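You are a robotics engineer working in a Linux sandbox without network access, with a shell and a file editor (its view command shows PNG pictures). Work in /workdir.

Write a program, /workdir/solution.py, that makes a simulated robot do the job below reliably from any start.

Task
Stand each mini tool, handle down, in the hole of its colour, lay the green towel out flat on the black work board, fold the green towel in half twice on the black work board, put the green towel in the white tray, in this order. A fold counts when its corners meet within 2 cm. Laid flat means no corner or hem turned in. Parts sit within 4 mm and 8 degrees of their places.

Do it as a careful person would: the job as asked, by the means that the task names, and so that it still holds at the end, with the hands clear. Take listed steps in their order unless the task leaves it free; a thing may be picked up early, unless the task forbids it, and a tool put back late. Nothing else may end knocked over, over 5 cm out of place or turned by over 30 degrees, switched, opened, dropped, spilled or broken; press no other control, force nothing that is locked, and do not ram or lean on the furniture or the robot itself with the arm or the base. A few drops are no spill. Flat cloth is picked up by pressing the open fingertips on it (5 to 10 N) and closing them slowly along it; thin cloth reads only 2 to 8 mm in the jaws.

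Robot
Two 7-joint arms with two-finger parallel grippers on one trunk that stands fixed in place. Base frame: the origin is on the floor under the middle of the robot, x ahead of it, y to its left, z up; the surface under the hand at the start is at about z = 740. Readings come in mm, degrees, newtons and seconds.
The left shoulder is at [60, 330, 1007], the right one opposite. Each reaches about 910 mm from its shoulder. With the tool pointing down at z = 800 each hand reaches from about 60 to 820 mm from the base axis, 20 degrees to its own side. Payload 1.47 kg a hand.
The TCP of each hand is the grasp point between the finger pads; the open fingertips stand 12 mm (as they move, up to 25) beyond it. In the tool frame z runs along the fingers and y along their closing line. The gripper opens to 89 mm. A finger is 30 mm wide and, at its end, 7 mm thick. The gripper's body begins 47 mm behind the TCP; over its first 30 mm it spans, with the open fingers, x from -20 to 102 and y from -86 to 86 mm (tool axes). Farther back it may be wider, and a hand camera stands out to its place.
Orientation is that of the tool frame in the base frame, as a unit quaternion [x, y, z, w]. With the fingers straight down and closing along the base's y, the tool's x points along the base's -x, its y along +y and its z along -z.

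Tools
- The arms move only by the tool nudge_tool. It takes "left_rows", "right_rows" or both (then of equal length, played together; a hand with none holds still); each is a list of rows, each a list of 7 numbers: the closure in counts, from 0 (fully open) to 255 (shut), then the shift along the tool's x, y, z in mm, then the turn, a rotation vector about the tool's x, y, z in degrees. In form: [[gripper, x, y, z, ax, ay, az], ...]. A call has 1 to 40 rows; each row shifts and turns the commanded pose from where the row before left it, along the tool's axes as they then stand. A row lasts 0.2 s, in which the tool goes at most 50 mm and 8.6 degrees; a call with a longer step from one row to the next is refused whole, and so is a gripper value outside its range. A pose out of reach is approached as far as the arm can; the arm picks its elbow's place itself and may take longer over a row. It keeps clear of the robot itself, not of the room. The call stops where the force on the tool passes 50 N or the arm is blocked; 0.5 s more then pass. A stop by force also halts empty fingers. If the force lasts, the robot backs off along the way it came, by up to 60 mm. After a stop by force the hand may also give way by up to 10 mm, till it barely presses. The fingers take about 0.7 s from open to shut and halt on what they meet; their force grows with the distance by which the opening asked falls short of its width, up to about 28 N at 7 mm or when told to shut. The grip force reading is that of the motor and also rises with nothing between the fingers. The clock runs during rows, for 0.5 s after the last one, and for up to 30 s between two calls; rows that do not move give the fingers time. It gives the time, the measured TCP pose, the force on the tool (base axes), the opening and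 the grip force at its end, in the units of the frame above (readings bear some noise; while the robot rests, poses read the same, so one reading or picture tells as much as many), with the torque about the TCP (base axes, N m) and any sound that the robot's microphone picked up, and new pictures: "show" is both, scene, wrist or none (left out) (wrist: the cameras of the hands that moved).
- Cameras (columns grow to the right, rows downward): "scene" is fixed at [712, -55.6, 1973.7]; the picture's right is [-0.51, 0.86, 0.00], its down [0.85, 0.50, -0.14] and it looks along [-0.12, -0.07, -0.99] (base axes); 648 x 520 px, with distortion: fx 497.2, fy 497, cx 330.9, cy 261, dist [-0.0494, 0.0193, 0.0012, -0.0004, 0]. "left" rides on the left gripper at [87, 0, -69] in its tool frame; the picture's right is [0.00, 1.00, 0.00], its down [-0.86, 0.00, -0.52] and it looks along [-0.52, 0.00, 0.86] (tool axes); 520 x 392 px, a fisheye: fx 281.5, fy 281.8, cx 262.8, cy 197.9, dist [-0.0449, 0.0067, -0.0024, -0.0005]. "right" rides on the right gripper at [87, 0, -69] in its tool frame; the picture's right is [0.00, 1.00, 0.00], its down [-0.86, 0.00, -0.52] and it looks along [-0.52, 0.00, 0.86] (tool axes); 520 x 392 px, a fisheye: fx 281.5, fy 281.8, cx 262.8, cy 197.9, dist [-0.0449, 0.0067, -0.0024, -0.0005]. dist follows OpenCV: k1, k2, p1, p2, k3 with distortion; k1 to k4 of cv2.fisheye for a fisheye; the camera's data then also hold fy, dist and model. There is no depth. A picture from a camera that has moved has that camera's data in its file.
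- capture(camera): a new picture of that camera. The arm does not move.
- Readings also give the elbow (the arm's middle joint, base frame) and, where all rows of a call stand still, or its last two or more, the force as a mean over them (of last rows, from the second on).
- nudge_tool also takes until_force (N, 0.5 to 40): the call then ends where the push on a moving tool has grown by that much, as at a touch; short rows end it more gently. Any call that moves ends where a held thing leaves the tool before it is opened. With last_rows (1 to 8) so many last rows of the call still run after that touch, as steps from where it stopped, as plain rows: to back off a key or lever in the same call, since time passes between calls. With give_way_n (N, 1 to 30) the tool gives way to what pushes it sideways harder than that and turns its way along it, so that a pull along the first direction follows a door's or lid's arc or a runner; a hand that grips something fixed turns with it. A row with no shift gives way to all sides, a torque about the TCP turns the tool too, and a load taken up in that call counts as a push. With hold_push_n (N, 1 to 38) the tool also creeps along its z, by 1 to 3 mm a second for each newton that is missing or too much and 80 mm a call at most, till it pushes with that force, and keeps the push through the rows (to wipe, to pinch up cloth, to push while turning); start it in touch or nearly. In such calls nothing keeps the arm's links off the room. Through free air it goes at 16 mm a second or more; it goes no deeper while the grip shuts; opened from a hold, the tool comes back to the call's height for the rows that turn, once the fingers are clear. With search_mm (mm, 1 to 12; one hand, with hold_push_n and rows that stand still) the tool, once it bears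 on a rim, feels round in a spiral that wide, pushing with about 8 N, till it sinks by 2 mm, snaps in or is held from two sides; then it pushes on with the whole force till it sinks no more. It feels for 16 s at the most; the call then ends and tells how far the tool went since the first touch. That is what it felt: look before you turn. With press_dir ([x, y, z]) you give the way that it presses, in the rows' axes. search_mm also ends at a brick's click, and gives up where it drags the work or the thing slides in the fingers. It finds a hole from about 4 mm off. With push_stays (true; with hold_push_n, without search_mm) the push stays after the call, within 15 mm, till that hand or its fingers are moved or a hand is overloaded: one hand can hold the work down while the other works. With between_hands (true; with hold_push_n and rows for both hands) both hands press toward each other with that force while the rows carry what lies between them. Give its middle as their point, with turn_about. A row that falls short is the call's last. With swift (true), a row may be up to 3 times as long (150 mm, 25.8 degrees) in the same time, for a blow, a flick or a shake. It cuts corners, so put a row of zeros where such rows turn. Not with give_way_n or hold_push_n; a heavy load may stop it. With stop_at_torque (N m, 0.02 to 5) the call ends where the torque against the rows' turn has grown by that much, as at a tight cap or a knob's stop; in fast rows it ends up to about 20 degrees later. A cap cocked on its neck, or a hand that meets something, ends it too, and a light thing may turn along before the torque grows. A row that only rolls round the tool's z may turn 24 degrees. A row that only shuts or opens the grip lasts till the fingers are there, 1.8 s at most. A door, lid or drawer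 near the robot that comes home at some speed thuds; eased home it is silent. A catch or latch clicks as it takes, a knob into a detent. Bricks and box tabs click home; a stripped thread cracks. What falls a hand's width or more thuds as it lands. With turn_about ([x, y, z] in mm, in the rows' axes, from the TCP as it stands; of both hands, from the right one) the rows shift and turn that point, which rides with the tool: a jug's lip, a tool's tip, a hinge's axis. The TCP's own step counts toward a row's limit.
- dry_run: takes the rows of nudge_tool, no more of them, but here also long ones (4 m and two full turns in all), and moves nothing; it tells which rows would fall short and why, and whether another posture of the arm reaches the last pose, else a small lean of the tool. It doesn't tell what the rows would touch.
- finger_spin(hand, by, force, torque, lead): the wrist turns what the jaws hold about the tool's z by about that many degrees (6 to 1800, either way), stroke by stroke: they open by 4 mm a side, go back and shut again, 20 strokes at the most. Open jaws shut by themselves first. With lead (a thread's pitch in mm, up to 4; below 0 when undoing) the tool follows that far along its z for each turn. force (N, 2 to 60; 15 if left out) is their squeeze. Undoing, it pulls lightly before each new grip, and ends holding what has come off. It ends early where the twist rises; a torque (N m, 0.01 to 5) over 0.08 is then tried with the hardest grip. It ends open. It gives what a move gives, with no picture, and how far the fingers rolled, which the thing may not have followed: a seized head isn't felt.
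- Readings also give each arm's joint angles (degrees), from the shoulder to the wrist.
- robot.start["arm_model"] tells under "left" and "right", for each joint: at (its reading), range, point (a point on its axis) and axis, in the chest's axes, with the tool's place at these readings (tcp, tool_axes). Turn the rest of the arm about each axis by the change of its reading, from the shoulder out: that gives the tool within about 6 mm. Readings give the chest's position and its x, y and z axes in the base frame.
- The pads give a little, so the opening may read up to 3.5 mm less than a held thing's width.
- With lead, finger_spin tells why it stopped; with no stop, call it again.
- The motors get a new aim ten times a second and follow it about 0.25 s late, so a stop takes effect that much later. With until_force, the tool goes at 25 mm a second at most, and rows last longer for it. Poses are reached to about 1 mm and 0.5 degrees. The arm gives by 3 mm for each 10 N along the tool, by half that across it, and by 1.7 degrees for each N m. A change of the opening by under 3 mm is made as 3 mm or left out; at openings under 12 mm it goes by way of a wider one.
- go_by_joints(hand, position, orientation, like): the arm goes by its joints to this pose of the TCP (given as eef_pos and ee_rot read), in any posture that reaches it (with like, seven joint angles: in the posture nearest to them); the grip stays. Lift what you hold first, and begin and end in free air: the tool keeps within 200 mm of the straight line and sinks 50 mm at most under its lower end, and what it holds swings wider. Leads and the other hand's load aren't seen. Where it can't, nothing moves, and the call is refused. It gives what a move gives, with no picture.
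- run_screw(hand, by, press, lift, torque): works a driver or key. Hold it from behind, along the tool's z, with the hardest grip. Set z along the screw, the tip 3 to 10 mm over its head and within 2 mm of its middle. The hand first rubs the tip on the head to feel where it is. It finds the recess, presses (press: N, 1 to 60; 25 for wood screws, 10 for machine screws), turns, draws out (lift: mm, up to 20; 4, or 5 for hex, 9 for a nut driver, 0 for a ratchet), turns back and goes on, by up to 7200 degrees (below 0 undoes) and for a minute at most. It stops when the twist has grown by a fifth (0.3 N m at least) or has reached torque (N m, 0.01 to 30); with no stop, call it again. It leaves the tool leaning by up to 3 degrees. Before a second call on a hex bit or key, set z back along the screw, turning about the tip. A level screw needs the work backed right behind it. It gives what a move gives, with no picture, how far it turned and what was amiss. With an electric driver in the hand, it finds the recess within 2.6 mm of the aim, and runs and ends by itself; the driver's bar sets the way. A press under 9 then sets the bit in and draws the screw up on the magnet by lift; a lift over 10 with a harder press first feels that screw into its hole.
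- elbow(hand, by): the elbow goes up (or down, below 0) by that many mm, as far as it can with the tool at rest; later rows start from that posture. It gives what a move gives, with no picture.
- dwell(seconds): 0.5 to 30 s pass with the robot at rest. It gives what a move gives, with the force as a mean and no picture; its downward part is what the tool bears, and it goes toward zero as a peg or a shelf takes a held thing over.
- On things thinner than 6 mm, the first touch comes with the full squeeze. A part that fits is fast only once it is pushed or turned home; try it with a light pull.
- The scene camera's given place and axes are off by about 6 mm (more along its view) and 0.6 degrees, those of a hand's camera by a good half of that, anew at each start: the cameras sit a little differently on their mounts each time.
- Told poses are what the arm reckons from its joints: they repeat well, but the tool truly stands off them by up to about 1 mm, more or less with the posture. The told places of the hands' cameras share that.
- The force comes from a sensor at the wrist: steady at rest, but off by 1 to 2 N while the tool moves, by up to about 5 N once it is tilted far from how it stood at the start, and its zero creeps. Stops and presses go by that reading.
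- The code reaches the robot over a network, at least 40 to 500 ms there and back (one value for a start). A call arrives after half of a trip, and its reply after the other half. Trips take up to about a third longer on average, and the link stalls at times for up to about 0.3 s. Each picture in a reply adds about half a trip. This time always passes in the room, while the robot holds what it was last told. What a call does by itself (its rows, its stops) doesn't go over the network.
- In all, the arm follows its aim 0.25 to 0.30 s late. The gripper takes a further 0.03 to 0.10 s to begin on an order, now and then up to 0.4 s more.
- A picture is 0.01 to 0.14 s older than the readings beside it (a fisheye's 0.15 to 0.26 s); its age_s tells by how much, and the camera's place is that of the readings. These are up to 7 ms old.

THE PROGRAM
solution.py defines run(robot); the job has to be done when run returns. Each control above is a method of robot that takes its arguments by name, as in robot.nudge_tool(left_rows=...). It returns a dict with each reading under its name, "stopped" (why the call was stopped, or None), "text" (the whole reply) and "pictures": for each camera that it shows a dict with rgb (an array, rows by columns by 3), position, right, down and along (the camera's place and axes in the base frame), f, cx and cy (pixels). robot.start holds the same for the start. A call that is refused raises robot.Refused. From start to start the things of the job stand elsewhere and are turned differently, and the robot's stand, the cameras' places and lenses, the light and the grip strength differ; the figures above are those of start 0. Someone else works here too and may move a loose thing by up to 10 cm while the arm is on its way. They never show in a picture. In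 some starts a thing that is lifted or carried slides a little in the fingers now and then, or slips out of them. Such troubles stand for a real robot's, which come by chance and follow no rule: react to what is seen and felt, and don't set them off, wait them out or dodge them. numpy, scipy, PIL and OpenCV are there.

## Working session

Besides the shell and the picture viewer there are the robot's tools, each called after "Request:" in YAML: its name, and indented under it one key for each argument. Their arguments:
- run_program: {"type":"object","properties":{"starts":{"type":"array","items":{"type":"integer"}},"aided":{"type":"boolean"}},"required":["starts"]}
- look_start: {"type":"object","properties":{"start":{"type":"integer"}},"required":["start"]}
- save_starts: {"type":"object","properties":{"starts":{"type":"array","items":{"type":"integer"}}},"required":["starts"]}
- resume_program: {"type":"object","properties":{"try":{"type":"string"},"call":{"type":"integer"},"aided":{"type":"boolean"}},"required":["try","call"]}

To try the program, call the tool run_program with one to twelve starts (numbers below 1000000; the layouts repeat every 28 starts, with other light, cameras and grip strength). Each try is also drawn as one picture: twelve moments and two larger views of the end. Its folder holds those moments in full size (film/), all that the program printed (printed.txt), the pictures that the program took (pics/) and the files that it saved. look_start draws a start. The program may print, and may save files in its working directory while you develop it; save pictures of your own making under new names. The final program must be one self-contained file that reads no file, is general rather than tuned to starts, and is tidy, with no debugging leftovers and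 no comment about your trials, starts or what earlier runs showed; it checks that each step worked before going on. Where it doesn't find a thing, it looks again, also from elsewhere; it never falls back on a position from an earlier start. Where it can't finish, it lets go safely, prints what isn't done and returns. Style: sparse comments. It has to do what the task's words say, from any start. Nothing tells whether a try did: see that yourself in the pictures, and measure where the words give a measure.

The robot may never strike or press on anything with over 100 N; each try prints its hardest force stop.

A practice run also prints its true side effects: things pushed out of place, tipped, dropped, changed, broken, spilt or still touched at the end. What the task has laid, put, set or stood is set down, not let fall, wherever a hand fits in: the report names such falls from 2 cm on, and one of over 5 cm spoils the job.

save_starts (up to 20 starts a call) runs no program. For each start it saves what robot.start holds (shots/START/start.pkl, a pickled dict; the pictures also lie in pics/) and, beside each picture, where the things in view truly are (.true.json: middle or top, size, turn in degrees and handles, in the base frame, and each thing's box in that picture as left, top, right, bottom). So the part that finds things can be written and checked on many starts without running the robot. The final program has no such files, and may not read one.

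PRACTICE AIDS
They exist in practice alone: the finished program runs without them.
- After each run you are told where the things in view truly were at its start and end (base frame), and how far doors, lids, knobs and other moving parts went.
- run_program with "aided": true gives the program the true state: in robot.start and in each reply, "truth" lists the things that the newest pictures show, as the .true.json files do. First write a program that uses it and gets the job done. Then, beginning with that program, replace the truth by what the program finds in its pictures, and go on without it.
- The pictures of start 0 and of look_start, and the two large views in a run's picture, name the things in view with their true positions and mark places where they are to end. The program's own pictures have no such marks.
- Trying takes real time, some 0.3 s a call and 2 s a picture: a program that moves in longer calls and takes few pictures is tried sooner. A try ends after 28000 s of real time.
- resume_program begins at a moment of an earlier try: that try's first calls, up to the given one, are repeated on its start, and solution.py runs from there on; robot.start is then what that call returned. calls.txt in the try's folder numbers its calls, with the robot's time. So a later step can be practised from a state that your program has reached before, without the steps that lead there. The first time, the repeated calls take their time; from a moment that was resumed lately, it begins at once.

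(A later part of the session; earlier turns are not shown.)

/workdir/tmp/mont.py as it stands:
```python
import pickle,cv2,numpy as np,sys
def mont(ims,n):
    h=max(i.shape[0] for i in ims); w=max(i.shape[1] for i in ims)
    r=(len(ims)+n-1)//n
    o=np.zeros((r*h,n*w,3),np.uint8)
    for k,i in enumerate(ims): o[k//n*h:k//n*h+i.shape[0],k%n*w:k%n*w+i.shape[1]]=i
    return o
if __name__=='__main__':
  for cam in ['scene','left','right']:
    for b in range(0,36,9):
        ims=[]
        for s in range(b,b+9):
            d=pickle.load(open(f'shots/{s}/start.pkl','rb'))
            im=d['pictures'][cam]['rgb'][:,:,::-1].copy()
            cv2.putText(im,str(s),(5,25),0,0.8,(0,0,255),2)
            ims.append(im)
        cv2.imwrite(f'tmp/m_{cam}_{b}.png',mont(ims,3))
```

```bash
cd /workdir; cat src/see_towel.py src/towel.py
```

```text
TOWEL = np.array([423.0, 300.0])
BOARD_HEIGHT = 9
TRAY_HALF, TRAY_RIM, TRAY_FLOOR = np.array([140.0, 110.0]), BOARD + 30, BOARD + 4


def green(rgb):
    """Over 1 on green cloth, passing 1 at its edge."""
    r, g, b = np.moveaxis(cv2.GaussianBlur(rgb.astype(np.float32), (0, 0), 0.8), -1, 0)
    over_red, over_blue = (g - r) / (g + r + 10), (g - b) / (g + b + 10)
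    hue = (over_red + 0.6 * over_blue > 0.085) & (over_red > -0.005) & (over_blue > 0.05)
    chroma = np.where(hue, g - 0.62 * r - 0.38 * b, 0)
    return chroma / (0.45 * cv2.dilate(chroma, np.ones((5, 5), np.uint8)) + 1)


class Outline:
    """A towel's edge. `u` runs away from the robot; corners: near left, near right, far right, far left."""

    def __init__(self, points, area, whole):
        self.points, self.area, self.whole = points, area, whole
        angle = cv2.minAreaRect(points[:, :2].astype(np.float32))[2]
        u = turn(Z, (angle + 45) % 90 - 45) @ X
        v = np.cross(Z, u)
        c = self.corners = np.array([points[np.argmax(points @ d)] for d in (v - u, -u - v, u - v, u + v)])
        self.u = unit(c[2] + c[3] - c[0] - c[1] + np.cross(c[0] + c[3] - c[1] - c[2], Z))
        self.v = np.cross(Z, self.u)
        self.centre = c.mean(0)
        self.lengths = np.array([(c[3] - c[0]) @ self.u, (c[2] - c[1]) @ self.u])
        self.widths = np.array([(c[0] - c[1]) @ self.v, (c[3] - c[2]) @ self.v])

    def edge(self, start, direction, half=13):
        """Where the line from `start` leaves the cloth."""
        offsets = self.points - start
        along = offsets[(abs(offsets @ np.cross(Z, direction)) < half) & (offsets @ direction > 0)] @ direction
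        if not len(along):
            raise Trouble("the towel's edge is not in sight")
        return start + direction * np.median(along)

    def mismatch(self, cam):
        """The share of the edge in view that a later picture doesn't show in its place."""
        edge = self.points[::5, None]
        outward = (edge - self.centre) / np.linalg.norm(edge - self.centre, axis=-1, keepdims=True)
        pairs = edge + outward * np.array([-14, 14])[:, None]
        cloth = cam.sample(pairs, green(cam.rgb)) > 1
        in_view = cam.sees(pairs).all(1) & (np.linalg.norm(edge[:, 0, :2] - cam.pos[:2], axis=1) < 260)
        return round(float(((cloth != [True, False]).any(1) & in_view).sum() / max(in_view.sum(), 20)), 2)


def find_towel(cam, around, half=420, z=BOARD + 2, board_edge=None):
    grid = Grid(at_height(around, z), half, half, 1)
    if board_edge:
        grid.points[..., 2] -= BOARD_HEIGHT * np.clip((board_edge - 15 - grid.points[..., 0]) / 15, 0, 1)
    seen = cam.sees(grid.points)
    mask = ((cam.sample(grid.points, green(cam.rgb)) > 1) & seen).astype(np.uint8)
    count, labels, stats, _ = cv2.connectedComponentsWithStats(cv2.morphologyEx(mask, cv2.MORPH_OPEN, np.ones((9, 9))))
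    if count < 2 or stats[1:, 4].max() < 4000:
        return None
    mask &= cv2.dilate((labels == 1 + stats[1:, 4].argmax()).astype(np.uint8), np.ones((13, 13)))
    cells = max(cv2.findContours(mask, cv2.RETR_EXTERNAL, cv2.CHAIN_APPROX_NONE)[0], key=cv2.contourArea)
    free = cv2.erode(seen.astype(np.uint8), np.ones((5, 5)), borderValue=0)[cells[:, 0, 1], cells[:, 0, 0]]
    return Outline(grid.point(cells[:, 0]), cv2.contourArea(cells), free.mean() > 0.99)


def find_board_edge(cam, y):
    """The x at which the light table gives way to the dark board, or None."""
    grid = Grid([480, y, BOARD], 130, 400, 2)
    light = np.log(cam.sample(grid.points).astype(np.float32).min(-1) + 10)
    bare = cam.sees(grid.points) & (cam.sample(grid.points, green(cam.rgb)) < 0.3)
    profile = (np.clip(light[:-3] - light[3:], 0, 0.7) * bare[:-3] * bare[3:]).sum(1)
    if profile.max() < 15:
        return None
    rows = np.arange(len(profile))
    near = abs(rows - profile.argmax()) < 4
    return float(grid.point([0, np.average(rows[near], weights=profile[near] ** 2) + 1.5])[0])


def find_tray(cam, around, half=330):
    """The tray's middle and the direction of its long side, or None."""
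    best = (0, None, None)
    for angle in range(-42, 43, 3):
        grid = Grid(at_height(around, TRAY_RIM), half, half, 2, turn(Z, angle) @ X)
        light = np.log(cam.sample(grid.points).astype(np.float32).min(-1) + 10)
        seen = cam.sees(grid.points)
        a, b = (TRAY_HALF / grid.step).astype(int)
        sides = []
        for axis, offset, length in ((0, a, b), (1, b, a)):
            rise = np.clip(np.roll(light, -2, axis) - np.roll(light, 2, axis), -0.6, 0.6)
            rise = cv2.blur(rise * seen, (2 * length - 15, 1) if axis == 0 else (1, 2 * length - 15))
            sides += [np.roll(rise, offset, axis), -np.roll(rise, -offset, axis)]
        _, score, _, cell = cv2.minMaxLoc(cv2.GaussianBlur(np.mean(sides, axis=0), (0, 0), 1))
        if score > best[0]:
            best = (score, grid.point(cell), grid.u)
    return best[1:] if best[0] > 0.27 else None


PINCH_OPENING = 50
SIDES = {"left": 1, "right": -1}


def tip_pose(tip, R, opening=10):
    """The pose that puts the fingers' lowest edge at `tip`."""
    lower = R[:, 0] * 15 * np.sign(R[2, 0]) * (abs(R[2, 0]) > 0.05)
    lower = lower + R[:, 1] * (opening / 2 + 3) * np.sign(R[2, 1]) * (abs(R[2, 1]) > 0.05) * Z
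    return tip - R[:, 2] * finger_reach(opening) + lower, R


def pin_pose(pin, side, tilt, opening):
    """The pose that puts the far finger's inner edge on `pin`, the near finger lower by `tilt`."""
    R = frame(side, turn(-Y, tilt) @ -Z)
    return pin - R[:, 2] * finger_reach(opening) - R[:, 1] * np.sign(R[0, 1]) * opening / 2, R


class Towel:
    """Lays the towel out, folds it twice and puts it in the tray."""

    def __init__(self, bot, tools):
        self.bot, self.tools = bot, tools
        self.seen = self.board_edge = self.tray = self.lane = None
        self.doubted = np.zeros(3)

    @property
    def block(self):
        return self.tools.block

    def mark(self, tag):
        pass

    def look(self, around=None, height=430, z=BOARD + 2):
        if around is None:
            around = self.block.centre - Y * 235 if self.seen is None else self.seen.centre
        for offset in (0 * X, 0 * X, -Y * 150, Y * 120, -X * 150, X * 120):
            target = at_height(around + offset, BOARD)
            cam = self.bot.fly("right", self.bot.viewpoint("right", target, height, Y, 13), width=FULL_OPEN)
            seen = find_towel(cam, target, z=z, board_edge=self.board_edge)
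            if seen and seen.whole:
                self.seen = seen
                return seen
            around, height = seen.centre - offset if seen else around, min(height + 50, 470)
        raise Trouble("the towel is not in sight")

    def find_tray(self):
        around = self.seen.centre - Y * 300 if self.tray is None else self.tray[0]
        for offset in (0 * X, 0 * X, -Y * 120, Y * 120, -X * 120):
            target = at_height(around + offset, TRAY_RIM)
            cam = self.bot.fly("right", self.bot.viewpoint("right", target, 380, Y), width=FULL_OPEN)
            tray = find_tray(cam, target)
            if tray and norm(tray[0] - target) < 70:
                self.tray = tray
                return
            around = tray[0] - offset if tray else around
        raise Trouble("the tray is not in sight")

    def leaning(self, h, tips, R, toward, most=45):
        """`R` with the fingers tipped `toward` just enough to reach all `tips`, or None."""
        for lean in range(0, most + 1, 3):
            S = turn(np.cross(-Z, toward), lean) @ R
            if all(self.bot.posture(h, tip_pose(tip, S)) is not None for tip in tips):
                return S
        return None

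    def bring(self, poses, opening):
        """Brings the hands, one after the other, over the given poses, and checks that the towel is still there."""
        bot = self.bot
        for h in sorted(poses, reverse=True):
            p, R = poses[h]
            high = at_height(p, CRUISE) - Y * 90 * (h == "right" and len(poses) > 1)
            while bot.posture(h, (high, R)) is None:
                high = high + unit(flat(bot.arms[h].shoulder - high)) * 20
            bot.fly(h, (high, R), look=False)
        bot.move({h: [(p + Z * 120, R)] for h, (p, R) in poses.items()}, width=dict.fromkeys(poses, opening), look=True)
        self.mark('shown %s' % [self.seen.mismatch(bot.pictures[h]) for h in poses])
        if norm(self.seen.centre - self.doubted) > 5 and min(self.seen.mismatch(bot.pictures[h]) for h in poses) > 0.2:
            self.doubted = self.seen.centre
            raise Trouble("the towel may have been moved")

    def touch(self, poses, opening, push):
        bot = self.bot
        bot.move({h: [(p + Z * 35, R), (p + Z * 2, R)] for h, (p, R) in poses.items()}, width=dict.fromkeys(poses, opening))
        bot.shift(dict.fromkeys(poses, 0 * Z), 5, hold_push_n=push)

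    def drag(self, poses, shifts):
        """Presses on the towel and draws it along."""
        self.touch(poses, 8, 4)
        n = math.ceil(max(norm(shift) for shift in shifts.values()) / 10)
        self.bot.shift({h: flat(shift) for h, shift in shifts.items()}, n, rest=1, hold_push_n=4)
        self.bot.shift(dict.fromkeys(poses, Z * 90), 3)

    def free(self):
        """Draws the towel out from under the block while the left hand lifts that a little. False if it lay free."""
        near, far = self.look().corners[1:3]
        u = unit(far - near)
        v = np.cross(Z, u)
        hem = min(np.linspace(near, far, 80) + v * TOWEL[1], key=self.block.clearance)
        depth = -self.block.clearance(hem)
        self.mark('depth %.1f' % depth)
        if depth < -1:
            return False
        tip = (near + far) / 2 + v * 35
        tip = tip + u * np.clip((hem - tip) @ u, -120, 120)
        R = self.leaning("right", [tip + Z * 120], frame(Y), X)
        if R is None:
            raise Trouble("the towel is out of reach")
        poses = {"right": tip_pose(tip, R)}
        self.bring(poses, 8)
        self.tools.lift_block()
        try:
            self.drag(poses, {"right": -v * (depth + 18)})
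        finally:
            self.tools.lower_block()
        return True

    def slide(self, centre, u):
        """Presses on the leading part of the flat towel and slides it to a new place."""
        now = self.seen
        Rz = turn(Z, heading(u) - heading(now.u))
        poses, shifts = {}, {}
        for h in HANDS:
            side = now.v * SIDES[h] * 125
            ahead = (centre + Rz @ side - now.centre - side) @ now.u > 0
            for x in range({"left": 90, "right": 120}[h] if ahead else -110, -170, -15):
                tip = now.centre + now.u * x + side
                while self.block.clearance(tip) < 62:
                    tip = tip - now.v * 4
                goal = centre + Rz @ (tip - now.centre)
                R = self.leaning(h, [tip + Z * 120, goal + Z * 80], frame(-SIDES[h] * Y), X, most=33)
                if R is not None:
                    poses[h], shifts[h] = tip_pose(tip, R), goal - tip
                    break
        if not poses:
            raise Trouble("the towel is out of reach")
        self.bring(poses, 8)
        self.drag(poses, shifts)
        self.clear_left()
        self.look(centre)

    def clear_left(self):
        p, R = self.bot.pose("left")
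        if p[1] < self.block.centre[1]:
            away = (np.array([400, self.block.centre[1] + 40, CRUISE]), frame(-Y))
            self.bot.go({"left": [(at_height(p + unit(flat(away[0] - p)) * 20, max(p[2], 935)), R), away]})
            if norm(self.bot.pose("left")[0] - away[0]) > 40:
                park(self.bot, "left")

    def pinch_spots(self):
        corners = self.seen.corners + self.seen.u * V['b1']
        left, right = corners[[0, 3]].mean(0), corners[[1, 2]].mean(0)
        return {"left": left - self.seen.v * V['pl'], "right": right + self.seen.v * V['pr']}

    def is_flat(self):
        seen = self.seen
        return (abs(seen.lengths - TOWEL[0]).max() < 22 and abs(seen.widths - TOWEL[1]).max() < 18
                and seen.area > 0.94 * TOWEL.prod())

    def lay_out(self):
        self.look()
        self.board_edge = find_board_edge(self.bot.pictures["right"], self.seen.centre[1])
        if self.board_edge is None:
            raise Trouble("the work board is not in sight")
        self.find_tray()
        self.lane = min(self.block.holes[:, 1].min() - 217, self.tray[0][1] + 330)
        for _ in range(4):
            points = self.seen.points[::5]
            if points[:, 0].min() > self.board_edge + 3 and min(map(self.block.clearance, points)) > 14 and self.is_flat():
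                return
            self.slide(np.array([self.board_edge + TOWEL[0] / 2 + 16, self.lane, BOARD + 2]), X)
        raise Trouble("the towel doesn't lie flat on the board")

    def within_reach(self):
        def reached(spot, v):
            return self.block.clearance(spot) > 60 and self.bot.posture("left", tip_pose(spot + Z * 60, frame(-v))) is not None

        for _ in range(3):
            if reached(self.pinch_spots()["left"], self.seen.v):
                return
            x = self.seen.centre[0]
            while not reached(np.array([x + 12, self.lane + 124, BOARD]), Y) and x > 480:
                x -= 8
            self.slide(np.array([x, self.lane, BOARD + 2]), X)
        raise Trouble("the towel is out of reach")

    def pinch(self, spots):
        """Pinches up the top layer and lifts it a little."""
        bot = self.bot
        poses = {h: tip_pose(tip, R, PINCH_OPENING) for h, (tip, R) in spots.items()}
        self.bring(poses, PINCH_OPENING)
        self.touch(poses, PINCH_OPENING, 7)
        self.mark('touch')
        bot.shift(dict.fromkeys(spots, X * 0.1), 8, width=0, rest=3, hold_push_n=7)
        bot.shift(dict.fromkeys(spots, Z * 22), 2, rest=1)
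        self.mark('up')
        if min(bot.width(h) for h in spots) < 1:
            raise Trouble("the pinch is empty")

    def first_fold(self):
        """Lifts the towel by its middle line, sweeps the hanging halves until they trail, and lays them down."""
        bot = self.bot
        self.within_reach()
        spots = {h: (tip, frame(-SIDES[h] * self.seen.v)) for h, tip in self.pinch_spots().items()}
        self.pinch(spots)
        bot.move({h: [tip_pose(tip + Z * 205 - X * 70, R)] for h, (tip, R) in spots.items()}, step=20)
        span, paths = norm(spots["left"][0] - spots["right"][0]), {}
        for h in HANDS:
            end, R = np.array([self.board_edge + 210, self.lane - 5 + SIDES[h] * span / 2, BOARD + 1]), frame(-SIDES[h] * Y)
            S = self.leaning(h, [end + X * 22 + Z * 90], R, X)
            paths[h] = [tip_pose(end - X * back + Z * up, S if back < 200 else R)
                        for back, up in ((290, 198), (160, 156), (77, 84), (12, 22), (0, 7))]
        bot.move({h: path[:1] + path[:1] * 3 for h, path in paths.items()}, step=22)
        bot.move({h: path[1:] + path[-1:] * 3 for h, path in paths.items()}, step=18)
        self.mark('laid')
        bot.shift(dict.fromkeys(HANDS, X * 8), 2, width=32)
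        bot.move({h: [(bot.pose(h)[0] + shift, bot.pose(h)[1]) for shift in ([22, 0, 10], [14, 0, 60])] for h in HANDS}, step=18)
        self.clear_left()
        self.look(np.array([self.board_edge + 125, self.lane, BOARD]), 330)

    def twist(self, spot, moves):
        """Presses the right hand's open fingers on the folded towel, then shifts and turns it."""
        bot, rows = self.bot, []
        R = frame(X if sum(spin for _, spin in moves) > 30 else Y)
        pose = tip_pose(at_height(spot, BOARD + 3), R, FULL_OPEN)
        bot.move({"right": [(pose[0] + Z * 90, R)]}, width={"right": FULL_OPEN})
        self.touch({"right": pose}, FULL_OPEN, 5)
        for shift, spin in moves:
            n = max(2, math.ceil(norm(flat(shift)) / 10), math.ceil(abs(spin) / 6))
            for _ in range(n):
                rows.append(bot.row(FULL_OPEN, R.T @ flat(shift) / n, (0, 0, -spin / n)))
                R = turn(Z, spin / n) @ R
        for first in range(0, len(rows), 39):
            bot.play({"right": rows[first:first + 39] + [bot.row(FULL_OPEN)]}, hold_push_n=5)
        bot.shift({"right": Z * 90}, 3)

    def overhang(self, spin, insets, y, over):
        """Turns the towel lengthwise by `spin` and slides its near side `over` the board's edge, its left side to `y`.
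        Returns the points of that side which lie `insets` from its left end."""
        seen = self.seen
        width, depth = sorted([seen.widths.mean(), seen.lengths.mean()])
        goal = np.array([self.board_edge + depth / 2 - over, y - width / 2, BOARD])
        if seen.lengths.mean() < seen.widths.mean():
            pivot = np.array([self.board_edge + math.hypot(depth, width) / 2, self.lane, BOARD])
            self.twist(seen.centre, [(pivot - seen.centre, 0), (0 * Z, spin - heading(seen.u)), (goal - pivot, 0)])
        elif norm(flat(goal - seen.centre)) > 15:
            self.twist(seen.centre, [(goal - seen.centre, -heading(seen.u))])
        for _ in range(5):
            seen = self.look(goal, 300)
            edge = find_board_edge(self.bot.pictures["right"], seen.centre[1]) or self.board_edge
            spots = [seen.edge(seen.corners[0] - seen.v * inset + seen.u * 50, -seen.u) for inset in insets]
            excess = np.array([edge - over - spot[0] for spot in spots])
            self.mark('overhang %s edge %.1f' % (over - excess, edge))
            if abs(excess).max() < 2.5:
                self.board_edge = edge
                return spots
            spin = -heading(np.cross(spots[0] - spots[-1], Z) if len(spots) > 1 else seen.u)
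            shift = X * (excess.mean() + np.clip(excess.mean(), -2, 2))
            self.twist(np.mean(spots, axis=0) + X * 80, [(shift, spin)])
        raise Trouble("the towel doesn't stay at the board's edge")

    def edge_pinch(self, spots, side, depth, layers):
        """Grips all layers at the overhang: one finger pins them, the other takes their edges from below the board's top."""
        bot, height = self.bot, BOARD + 1.2 * layers
        pins = {h: at_height(spot + X * depth, height) for h, spot in spots.items()}
        wide, narrow = depth + 11, max(pin[0] for pin in pins.values()) - self.board_edge + 3.5

        def tilt(opening):
            return math.degrees(math.asin((height - BOARD + 7.2) / (opening + 7)))

        poses = {h: pin_pose(pin, side, tilt(wide), wide) for h, pin in pins.items()}
        self.bring(poses, wide)
        self.touch(poses, wide, 7)
        stages = ([(tilt(w), w) for w in np.linspace(wide, narrow, 8)], [(t, narrow) for t in np.linspace(tilt(narrow), 2, 7)],
                  [(2, w) for w in np.linspace(narrow, 0, 7)])
        for stage in stages:
            rows = {}
            for h, pin in pins.items():
                poses = [pin_pose(pin, side, *step) for step in stage]
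                rows[h] = [bot.row(w, R.T @ (q - p), np.degrees(rotvec(R.T @ S)))
                           for (p, R), (q, S), (_, w) in zip(poses, poses[1:], stage[1:])] + [bot.row(stage[-1][1])] * 2
                bot.asked[h] = stage[-1][1]
            bot.play(rows, hold_push_n=7)
        self.mark('shut')
        bot.shift(dict.fromkeys(pins, Z * 30), 3, rest=3, show="wrist")
        self.mark('up')
        if min(bot.width(h) for h in pins) < 1:
            raise Trouble("the pinch is empty")

    def far_hem(self, near, half):
        """The points of the lying far hem that the hands belong on, from their pictures."""
        far = {}
        for h, point in near.items():
            seen = find_towel(self.bot.pictures[h], point - X * 15, half)
            if not seen:
                raise Trouble("the towel's far end is not in sight")
            corner = seen.points[np.argmax(seen.points @ (X + Y * SIDES[h]))]
            far[h] = at_height(seen.edge(corner - Y * SIDES[h] * V['in' + h[0]] - X * 30, X), BOARD)
        self.mark('far %s' % list(far.values()))
        return far

    def second_fold(self):
        """Takes the near hem's two layers in both hands and lays them on the far hem."""
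        bot, R = self.bot, frame(-Y)
        insets = (V['inl'], min(self.seen.lengths.mean(), self.seen.widths.mean()) - V['inr'])
        spots = dict(zip(HANDS, self.overhang(-90, insets, self.block.holes[:, 1].min() - V['gap'], V['over'])))
        self.edge_pinch(spots, -Y, V['f'], 2)
        tips = {h: at_height(bot.pose(h)[0] - Y * SIDES[h], BOARD) for h in HANDS}
        bot.move({h: [tip_pose(tip + Z * 110, R), tip_pose(tip + Z * V['H'] - X * 15, R)] for h, tip in tips.items()},
                 step=16, look=True)
        far = {h: tip + X * 185 for h, tip in tips.items()}
        for half, path in V['paths']:
            far = self.far_hem(far, half)
            v = unit(far["left"] - far["right"])
            u, R = np.cross(v, Z), frame(-v)
            ends = {"left": far["left"] + v * V['dy'] + u * V['dx']}
            ends["right"] = ends["left"] - v * norm(tips["left"] - tips["right"])
            leans = {h: self.leaning(h, [end + u * 11 + Z * 50], R, X) for h, end in ends.items()}
            bot.move({h: [tip_pose(end - u * back + Z * up, R if up > 60 else leans[h]) for back, up in path]
                      for h, end in ends.items()}, step=V['step'], look=True)
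        self.mark('laid')
        bot.shift(dict.fromkeys(HANDS, u * V['adv']), 4, width=V['rel'], rest=2)
        bot.shift(dict.fromkeys(HANDS, Z * 70 - u * 8), 6)
        self.clear_left()
        self.look((ends["left"] + ends["right"]) / 2 - u * 75, 300, BOARD + 4)

    def into_tray(self):
        """Takes the folded towel by all four layers next to its corners and lays it in the tray."""
        bot = self.bot
        self.find_tray()
        spot = self.overhang(90, [V['in3']], np.clip(-100, self.lane + 40, self.lane + 92), V['over3'])[0]
        self.edge_pinch({"right": spot}, Y, V['f3'], 4)
        u = self.tray[1]
        v, hang = np.cross(Z, u), self.seen.lengths.mean() - 18
        end = at_height(self.tray[0], TRAY_FLOOR) - u * (self.seen.lengths.mean() / 2 - 30)
        end = end + v * (self.seen.widths.mean() / 2 - V['in3'])
        R = frame(v)
        S = self.leaning("right", [end + u * (hang + 10) + Z * (hang + 45)], R, u)
        tip = at_height(bot.pose("right")[0], BOARD)
        path = [(tip + Z * 120 + X * 40, R), (tip + Z * (hang + 45) + X * 150, R), (end + u * (hang + 10) + Z * (hang + 45), S)]
        bot.move({"right": [tip_pose(*step) for step in path]}, step=20, look=True)
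        self.mark('over')
        path = [(end + u * (hang * a) + Z * (hang * b + 6), S if b > 0.5 else R) for a, b in ((1.04, 1), (0.75, 0.84), (0.35, 0.45), (0.08, 0.1), (0, 0))]
        bot.move({"right": [tip_pose(*step) for step in path]}, step=14, look=True)
        self.mark('laid')
        bot.shift({"right": -u * 18}, 4, width=36, rest=2)
        bot.shift({"right": Z * 90 + u * 5}, 6)
        self.look(self.tray[0], 330, TRAY_FLOOR + 5)
```

```bash
cd /workdir; cat src/dbg.py src/dbg_tools.py src/dbg_towel.py src/x5.py src/mkx.py src/xt.py; for s in 169 173; do echo == $s; grep -v tube runs/038_start$s/log.txt | grep -nE 'PRINT|Trouble|raised|stand|pick' | cut -c1-200 | tail -30; done
```

```text
import os, pickle, time, builtins
np.set_printoptions(precision=1, suppress=True, linewidth=170)
TRUTH = {}
START = int(os.getcwd().split('start')[-1].split('_')[0]) if 'start' in os.getcwd() else -1
def log(*a):
    with open('log.txt', 'a') as f: builtins.print(*a, file=f)
_note = Robot.note
def _note2(self, reply):
    for t in reply.get("truth") or []:
        if "centre" in t:
            old = TRUTH.get(t["name"]); TRUTH[t["name"]] = t
            if old and 'towel' not in t["name"] and "left_eef_pos" in reply:
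                d = np.array(t["centre"]) - old["centre"]
                if norm(d) > 4 and abs(d[2]) < 10 and t["centre"][2] < 775: log('   MOVED', t["name"], d, 't', reply['t'], 'hand', np.array(reply["left_eef_pos"]) - t["centre"])
    if reply.get("stopped") and 'changed by as' not in reply["stopped"]: log("   stopped:", reply["stopped"][:90])
    for l in reply.get("text", "").split("\n"):
        if any(w in l for w in ("out of reach", "sound", "heard", "clear of", "thud")): log("   TEXT t", reply.get("t"), l[:170])
    return _note(self, reply)
Robot.note = _note2
def tc():
    return np.array(TRUTH["green towel"]["own_corners"], float) if "green towel" in TRUTH else np.zeros((4, 3))
def ptc(bot, tag):
    log(tag, "t", bot.state["t"], "true", tc().astype(int).tolist())
def sh(bot, tag, hands=HANDS):
    log(tag, " | ".join("%s p%s F%s w%.1f g%.0f" % (h[0], bot.pose(h)[0], bot.force(h), bot.width(h), bot.state[h + "_grasp_force"]) for h in hands))
def dump(name, obj):
    pickle.dump(obj, open(name + ".pkl", "wb"))

def print(*a): log('PRINT', *a)
def wrap(cls, name, after=None, before=None):
    f = getattr(cls, name)
    def g(self, *a, **k):
        if before: before(self, *a, **k)
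        r = f(self, *a, **k)
        if after: after(self, r, *a, **k)
        return r
    setattr(cls, name, g)
T0 = time.time()

_go = Robot.go
def _go2(s, goals, **k):
    why = _go(s, goals, **k)
    if why == 'fell short': log('SHORT', {h: (g[-1][0], s.pose(h)[0], s.joints(h)) for h, g in goals.items()}, s.state['text'][:400])
    return why
Robot.go = _go2

NAMES = ['mini ' + n for n in 'dibber spade tamper trowel pick rake lifter brush'.split()]
def tt(k):
    t = TRUTH.get(NAMES[k]); return (np.array(t['centre']), t['tilt'], t['yaw']) if t else None
wrap(Tools, 'survey', lambda s, r: log('survey t', s.bot.state['t'], s.block.centre, '%.2f' % heading(s.block.R[:, 0]), 'true', TRUTH.get('tool block', {}).get('centre'), TRUTH.get('tool block', {}).get('yaw'), 'err', s.bot.mount_error['left'], s.bot.mount_error['right'], 'missing', [k for k in range(8) if not s.lying[k]]))
def _pk(s, r, k): s.held = r; log(' pick', k, 'end', r[0], 'w', s.bot.width('left'), 'q', s.bot.joints('left').round(), 'true', tt(k))
wrap(Tools, 'pick', _pk)
def _tb(s, r, cam):
    b = find_block(cam, s.block.centre, 260, s.colours); msg = ''
    if TRUTH and getattr(s, 'held', None) and s.bot.width('left') < 20:
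        p, R = s.bot.pose('left'); t = min((TRUTH[n] for n in NAMES if n in TRUTH), key=lambda t: norm(t['centre'] - p))
        msg = 'inhand err %s tilt %s' % (np.array(t['centre']) - (p + R @ (s.held[0] + s.held[1] * t['size'][2] / 2)), t['tilt'])
    log('   track', None if b is None else ((b.centre - s.block.centre)[:2], len(b.rings)), msg)
wrap(Tools, 'track_block', _tb)
wrap(Tools, 'stand', lambda s, r, k: log('   stood', k, 't', s.bot.state['t'], tt(k), 'real', int(time.time() - T0)))

Tools.mark = lambda s, tag: log('   ' + tag, s.bot.force('left'))
_hip = handle_in_place
def handle_in_place(cam, middle, axis):
    r = _hip(cam, middle, axis)
    c = [np.median(cam.sample(Grid(middle + axis * o + Z * 4, 2, 3, 1, axis).points).reshape(-1, 3), axis=0) for o in (-30, 0, 32)]
    log('   inplace', r, ['%.3f %.2f' % (tint_gap(e, c[1], 0.6), e.max() / c[1].max()) for e in c[::2]]); return r

def gaps():
    t = tc(); f = lambda a, b: (t[a] - t[b])[:2].astype(int).tolist()
    return 'fold1 %s %s fold2 MAX %d rel %s' % (f(3, 0), f(2, 1), max(norm(a - b) for a in t for b in t), (t - t[3])[:3].astype(int).tolist())
def _mark(s, tag):
    if tag == 'up': sh(s.bot, '  raised')
    if tag == 'shut': sh(s.bot, '  closed')
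    if tag == 'touch':
        t = tc(); log('  OFF', ['%.1f' % ((s.bot.pose(h)[0] - t[i].mean(0)) @ unit(flat(t[i[1]] - t[i[0]]))) for h, i in (('left', [0, 3]), ('right', [1, 2]))], 'My', ['%.2f' % s.bot.state[h + '_moment'][1] for h in HANDS])
    ptc(s.bot, '  ' + tag)
Towel.mark = _mark
def _lk(s, r, *a, **k):
    t = tc(); log('  look t', s.bot.state['t'], 'centre', r.centre[:2], 'yaw %.1f' % heading(r.u), r.lengths, r.widths, 'area %.3f' % (r.area / TOWEL.prod()), 'true', t[:, :2].astype(int).tolist(), 'err', (r.centre - t.mean(0))[:2])
wrap(Towel, 'look', _lk)
wrap(Towel, 'find_tray', lambda s, r: log('  tray', s.tray[0][:2], '%.0f' % heading(s.tray[1]), 'true', TRUTH.get('white tray', {}).get('centre'), 'edge', s.board_edge))
wrap(Towel, 'slide', None, lambda s, c, u: log(' SLIDE', (c - s.seen.centre)[:2], 'turn %.0f' % -heading(s.seen.u), 'to', c[:2]))
wrap(Towel, 'first_fold', lambda s, r: log('GAP1', gaps().split('fold2')[0], s.seen.lengths.round(), s.seen.widths.round()))
wrap(Towel, 'second_fold', lambda s, r: log('GAP2', gaps().split('fold2')[1], s.seen.lengths.round(), s.seen.widths.round()))
wrap(Towel, 'into_tray', lambda s, r: log('GAP3', gaps().split('fold2')[1], s.seen.lengths.round(), s.seen.widths.round(), 't', int(s.bot.state['t']), 'real', int(time.time() - T0)))
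wrap(Tools, 'lift_block', lambda s, r: sh(s.bot, 'LIFTED', ['left']))
wrap(Tools, 'lower_block', lambda s, r: log('LOWERED', TRUTH.get('tool block', {}).get('centre'), TRUTH.get('tool block', {}).get('yaw')))

V = dict(b1=0.5, pl=25, pr=15, over=13, inl=18, inr=30, gap=62, over3=18, f=34, H=185, adv=22, rel=40, in3=50, f3=31, tools=0, tray=1, dx=0, dy=0, step=7,
         paths=[(100, [(145, 160), (126, 135), (106, 115)]), (60, [(86, 95), (72, 50), (44, 22), (19, 9)])])
def run(robot):
    V.update(VARIANTS[START]); log(VARIANTS[START])
    bot = Robot(robot); tools = Tools(bot); T = Towel(bot, tools)
    attempt(tools.survey, 3)
    for _ in range(3):
        if not T.free(): break
        attempt(tools.survey, 3)
    park(bot, 'right')
    try:
        V['tools'] and tools.run()
    except Trouble:
        import traceback; log(traceback.format_exc()[-500:]); park(bot, 'left')
    T.lay_out(); T.first_fold(); T.second_fold(); V['tray'] and T.into_tray()
import sys,json
V={int(k):v for k,v in json.load(open(sys.argv[1])).items()}
S=json.load(open('/workdir/src/S.json'))
for k in V: V[k]['s']=S[str(k%28)]
src=''.join(open('/workdir/src/'+f).read() for f in sys.argv[2:])
src+=f'''
VARIANTS={V}
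_run=run
def run(robot):
    try: _run(robot)
    except Exception:
        import traceback; log(traceback.format_exc()[-700:]); print('CRASH')
'''
open('/workdir/solution.py','w').write(src); compile(src,'s','exec'); print('built',list(V))
def twist(bot, R, at, moves, push):
    p = tip_pose(at, R, FULL_OPEN)
    bot.move({'right': [(p[0] + Z * 70, R)]}, width={'right': FULL_OPEN})
    Towel(bot, None).touch({'right': p}, FULL_OPEN, push)
    rows = []
    for shift, spin in moves:
        n = max(1, math.ceil(norm(shift) / 8), math.ceil(abs(spin) / V['deg']))
        for _ in range(n):
            rows.append(bot.row(FULL_OPEN, R.T @ flat(shift) / n, (0, 0, -spin / n))); R = turn(Z, spin / n) @ R
    for k in range(0, len(rows), 39):
        bot.play({'right': rows[k:k + 39] + [bot.row(FULL_OPEN)]}, hold_push_n=push)
    bot.shift({'right': Z * 200}, 5, rest=3, show='wrist')
    return R
== 169
6: pick 6 end [-61.6   0.   22.7] w 14.4 q [ -1.  50.  14.  77. -16.  56. -73.] true (array([706., 233., 756.]), 90, -178.0)
12: pick 4 end [-61.1   0.   25.4] w 14.8 q [  4.  64.   8.  51. -14.  58. -76.] true (array([793., 232., 756.]), 90, 178.0)
18: pick 2 end [-61.8   0.   21.9] w 14.4 q [  2.  61.  13.  56. -16.  65. -75.] true (array([748., 237., 756.]), 90, 180.0)
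24: pick 0 end [-62.3   0.   22.3] w 14.4 q [-22.  24.  34. 125. -26.  38. -59.] true (array([530., 234., 756.]), 90, -180.0)
30: pick 7 end [-62.6   0.   22.7] w 14.4 q [-11.  36.  24. 104. -24.  45. -64.] true (array([618., 236., 756.]), 90, -179.0)
36: pick 5 end [-61.6   0.   23.1] w 14.4 q [-14.  29.  26. 115. -23.  41. -63.] true (array([573., 232., 758.]), 90, 178.0)
43: pick 3 end [-61.3   0.   22.8] w 14.4 q [  9.  14.   3. 135.  -7.  32. -72.] true (array([486., 230., 756.]), 90, 180.0)
54:PRINT Trying again: a tool can't be made out
62:PRINT Left for later: a tool can't be made out
70:PRINT Trying again: a tool can't be made out
78:PRINT Left for later: a tool can't be made out
87:PRINT Trying again: a tool can't be made out
94:PRINT Left for later: a tool can't be made out
100:    raise Trouble("not all tools stand in their holes")
101:<run_path>.Trouble: not all tools stand in their holes
111:  raised l p[666.7 -16.2 789.9] F[-0.4 -0.7  0.3] w2.3 g28 | r p[ 666.1 -273.6  792.3] F[ 0.4  0.7 -0.2] w2.3 g28
123:  raised l p[467.3 -11.8 801.7] F[-0.3  0.3 -0.1] w2.3 g28 | r p[ 468.8 -174.3  803.1] F[ 0.5 -0.4 -0.2] w2.7 g28
138:  raised l p[399.6 130.5 990.5] F[ 0.   0.1 -0.5] w40.3 g0 | r p[ 470.3 -146.3  804.2] F[ 0.2 -0.1 -0.3] w5.3 g28
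== 173
6: pick 6 end [-61.5   0.   22.2] w 14.3 q [ -1.  47.   1.  80.  -4.  53. -88.] true (array([707., 333., 756.]), 90, -180.0)
12: pick 4 end [-61.8   0.   24.5] w 14.7 q [  0.  64.  -0.  50.  -3.  60. -88.] true (array([793., 332., 757.]), 90, -175.0)
18: pick 2 end [-62.5   0.   22.4] w 14.3 q [ -3.  58.   6.  62.  -9.  61. -86.] true (array([749., 338., 756.]), 90, -25.0)
24: pick 0 end [-61.4   0.   22.8] w 14.3 q [-26.  21.  25. 128. -21.  35. -74.] true (array([529., 334., 756.]), 90, 149.0)
30: pick 7 end [-61.6   0.   22.8] w 14.3 q [-15.  33.  17. 107. -18.  43. -77.] true (array([618., 336., 756.]), 90, -180.0)
36: pick 5 end [-60.7   0.   21.9] w 14.3 q [-18.  26.  19. 118. -18.  38. -77.] true (array([574., 333., 758.]), 90, 4.0)
43: pick 3 end [-62.    0.   22.7] w 14.3 q [-26.  14.  24. 138. -17.  31. -77.] true (array([486., 330., 757.]), 90, 147.0)
51:PRINT Trying again: a tool can't be made out
56:PRINT Left for later: a tool can't be made out
61:PRINT Trying again: a tool can't be made out
66:PRINT Left for later: a tool can't be made out
71:PRINT Trying again: a tool can't be made out
76:PRINT Left for later: a tool can't be made out
82:    raise Trouble("not all tools stand in their holes")
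83:<run_path>.Trouble: not all tools stand in their holes
93:  raised l p[670.5  83.6 790.3] F[-0.1 -0.6 -0.4] w2.4 g28 | r p[ 672.9 -172.8  792. ] F[-0.5 -0.1  0.1] w2.4 g28
105:  raised l p[466.8  87.5 801.7] F[ 0.   0.1 -0.3] w2.4 g28 | r p[468.1 -77.2 802. ] F[-0.1 -0.5  0.2] w2.8 g28
120:  raised l p[399.4 232.3 990. ] F[-0.1  0.4 -0.1] w40.2 g0 | r p[465.9 -48.7 803.6] F[-0.3 -0.6  0.2] w3.8 g27
```

```bash
cd /workdir; grep -v tube runs/038_start169/log.txt | sed -n 1,5p | cut -c1-300;  grep -v tube runs/038_start169/log.txt | sed -n 47,62p | cut -c1-200; grep -v tube runs/038_start173/log.txt | sed -n 1,4p | cut -c1-300; ls runs/038_start169/pics | grep png | tr '\n' ' '; cat dev/sheet.py dev/off.py
```

```text
{'over3': 24, 'f3': 47, 'dx': -4, 'tools': 1, 's': 0}
survey t 33.3 [640.5  93.9 789. ] -0.10 true [640.0, 93.0, 769.0] 0.0 err [ 3.8  4.4  9.8 -0.1  0.   0.2] [-0.7  4.  -4.5 -0.1  0.1 -0.1] missing [3]
  look t 40.3 centre [ 719.8 -173.4] yaw -1.9 [419.3 420.3] [297.1 297.1] area 0.992 true [[512, -18], [506, -318], [929, -331], [934, -31]] err [-0.5  1.1]
  depth -70.6 t 40.3 true [[512, -18, 750], [506, -318, 752], [929, -331, 750], [934, -31, 750]]
   inplace True ['0.005 1.67', '0.004 1.00']
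   stood 3 t 217.6 (array([624., 110., 827.]), 0, -83.0) real 373
   track (array([ 0.3, -0.1]), 7) 
   track None 
   track (array([0.1, 0.6]), 7) 
   track None 
   track (array([0.3, 0.3]), 7) 
   track None 
PRINT Trying again: a tool can't be made out
   track (array([0.3, 0.1]), 7) 
   track None 
   track (array([-0. ,  0.3]), 7) 
   track None 
   track (array([ 0.1, -0. ]), 7) 
   track (array([0.4, 0.4]), 8) 
   track None 
PRINT Left for later: a tool can't be made out
{'over3': 24, 'f3': 43, 'dx': 0, 'tools': 1, 's': 100}
survey t 37.7 [639.9 192.7 789. ] 0.02 true [640.0, 193.0, 769.0] 0.0 err [ 1.7  2.5  8.3 -0.3  0.8 -0.1] [-1.3  0.7  7.1 -0.  -0.1  0.2] missing [3]
  look t 43.5 centre [637.4  -9.6] yaw 2.4 [410.5 420.3] [293.  298.4] area 0.992 true [[419, 132], [433, -167], [855, -149], [839, 150]] err [ 0.9 -1.1]
  depth -6.7 t 43.5 true [[419, 132, 741], [433, -167, 751], [855, -149, 750], [839, 150, 750]]
000_left.png 000_right.png 000_scene.png 003_left.png 004_left.png 005_left.png 007_left.png 009_left.png 012_right.png 013_right.png 017_right.png 019_right.png 021_right.png 022_right.png 023_left.png 026_left.png 028_left.png 034_left.png 035_left.png 038_left.png 040_left.png 046_left.png 047_left.png 050_left.png 052_left.png 058_left.png 059_left.png 062_left.png 063_left.png 069_left.png 070_left.png 072_left.png 074_left.png 079_left.png 080_left.png 083_left.png 084_left.png 089_left.png 093_left.png 094_left.png 096_left.png 098_left.png 103_left.png 104_left.png 105_left.png 106_left.png 108_left.png 109_left.png 110_left.png 111_left.png 112_left.png 114_left.png 115_left.png 116_left.png 117_left.png 118_left.png 120_left.png 121_left.png 122_left.png 123_left.png 124_left.png 125_left.png 127_left.png 128_left.png 129_left.png 130_left.png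 131_left.png 132_left.png 134_left.png 135_left.png 136_left.png 137_left.png 138_left.png 139_left.png 141_left.png 142_left.png 143_left.png 144_left.png 145_left.png 146_left.png 147_left.png 149_left.png 150_left.png 151_left.png 152_left.png 153_left.png 154_left.png 155_left.png 157_left.png 158_left.png 160_left.png 161_left.png 162_left.png 163_left.png 165_left.png 166_left.png 167_left.png 168_left.png 169_left.png 172_left.png 173_left.png 175_left.png 176_left.png 177_left.png 178_left.png 179_left.png 180_left.png 181_left.png 182_left.png 185_left.png 186_left.png 187_right.png 188_right.png 189_right.png 192_left.png 192_right.png 199_right.png 202_left.png 202_right.png 215_right.png 221_right.png 228_right.png 231_left.png 231_right.png 237_left.png 237_right.png 238_left.png 238_right.png 240_left.png 240_right.png 241_left.png 241_right.png 247_right.png 248_right.png 255_right.png 261_right.png 263_right.png 270_right.png 271_right.png 272_right.png 278_right.png import sys,glob,cv2,os
sys.path.insert(0,'/workdir/tmp')
from mont import mont
run=glob.glob('/workdir/runs/'+sys.argv[1]+'*')[0]
pats=sys.argv[2].split(',') if len(sys.argv)>2 else ['*']
fs=[]
for p in pats:
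    if '-' in p:
        a,b=p.split('-'); fs+=[f for f in sorted(glob.glob(run+'/pics/*.png')) if int(a)<=int(os.path.basename(f).split('_')[0])<=int(b)]
    else: fs+=sorted(glob.glob(run+'/pics/'+p+'*.png'))
ims=[]
sc=float(sys.argv[4]) if len(sys.argv)>4 else 1
for f in fs:
    im=cv2.imread(f)
    if 'scene' in f: im=cv2.resize(im,(489,392),interpolation=cv2.INTER_AREA)
    im=cv2.resize(im,None,fx=sc,fy=sc,interpolation=cv2.INTER_AREA if sc<1 else cv2.INTER_CUBIC)
    cv2.putText(im,os.path.basename(f)[:-4],(5,20),0,.6,(0,0,255),2); ims.append(im)
cv2.imwrite('/workdir/tmp/s.png',mont(ims,int(sys.argv[3]) if len(sys.argv)>3 else 3))
import sys,json,glob,pickle,time,os
import numpy as np, cv2
np.set_printoptions(precision=1,suppress=True,linewidth=170)
def load(*files):
    g={}
    exec(''.join(open('/workdir/src/'+f).read() for f in files),g); return g
def pic(path):
    path=path.replace('.png','')
    j=json.load(open(path+'.json')); j['rgb']=cv2.imread(path+'.png')[...,::-1].copy(); return j
S=json.load(open('/workdir/src/S.json'))
```

```bash
cd /workdir; python3 dev/sheet.py 038_start169 005_l,096_l,098_l,103_l,104_l,105_l 3 1.2
```

```text
(no output)
```

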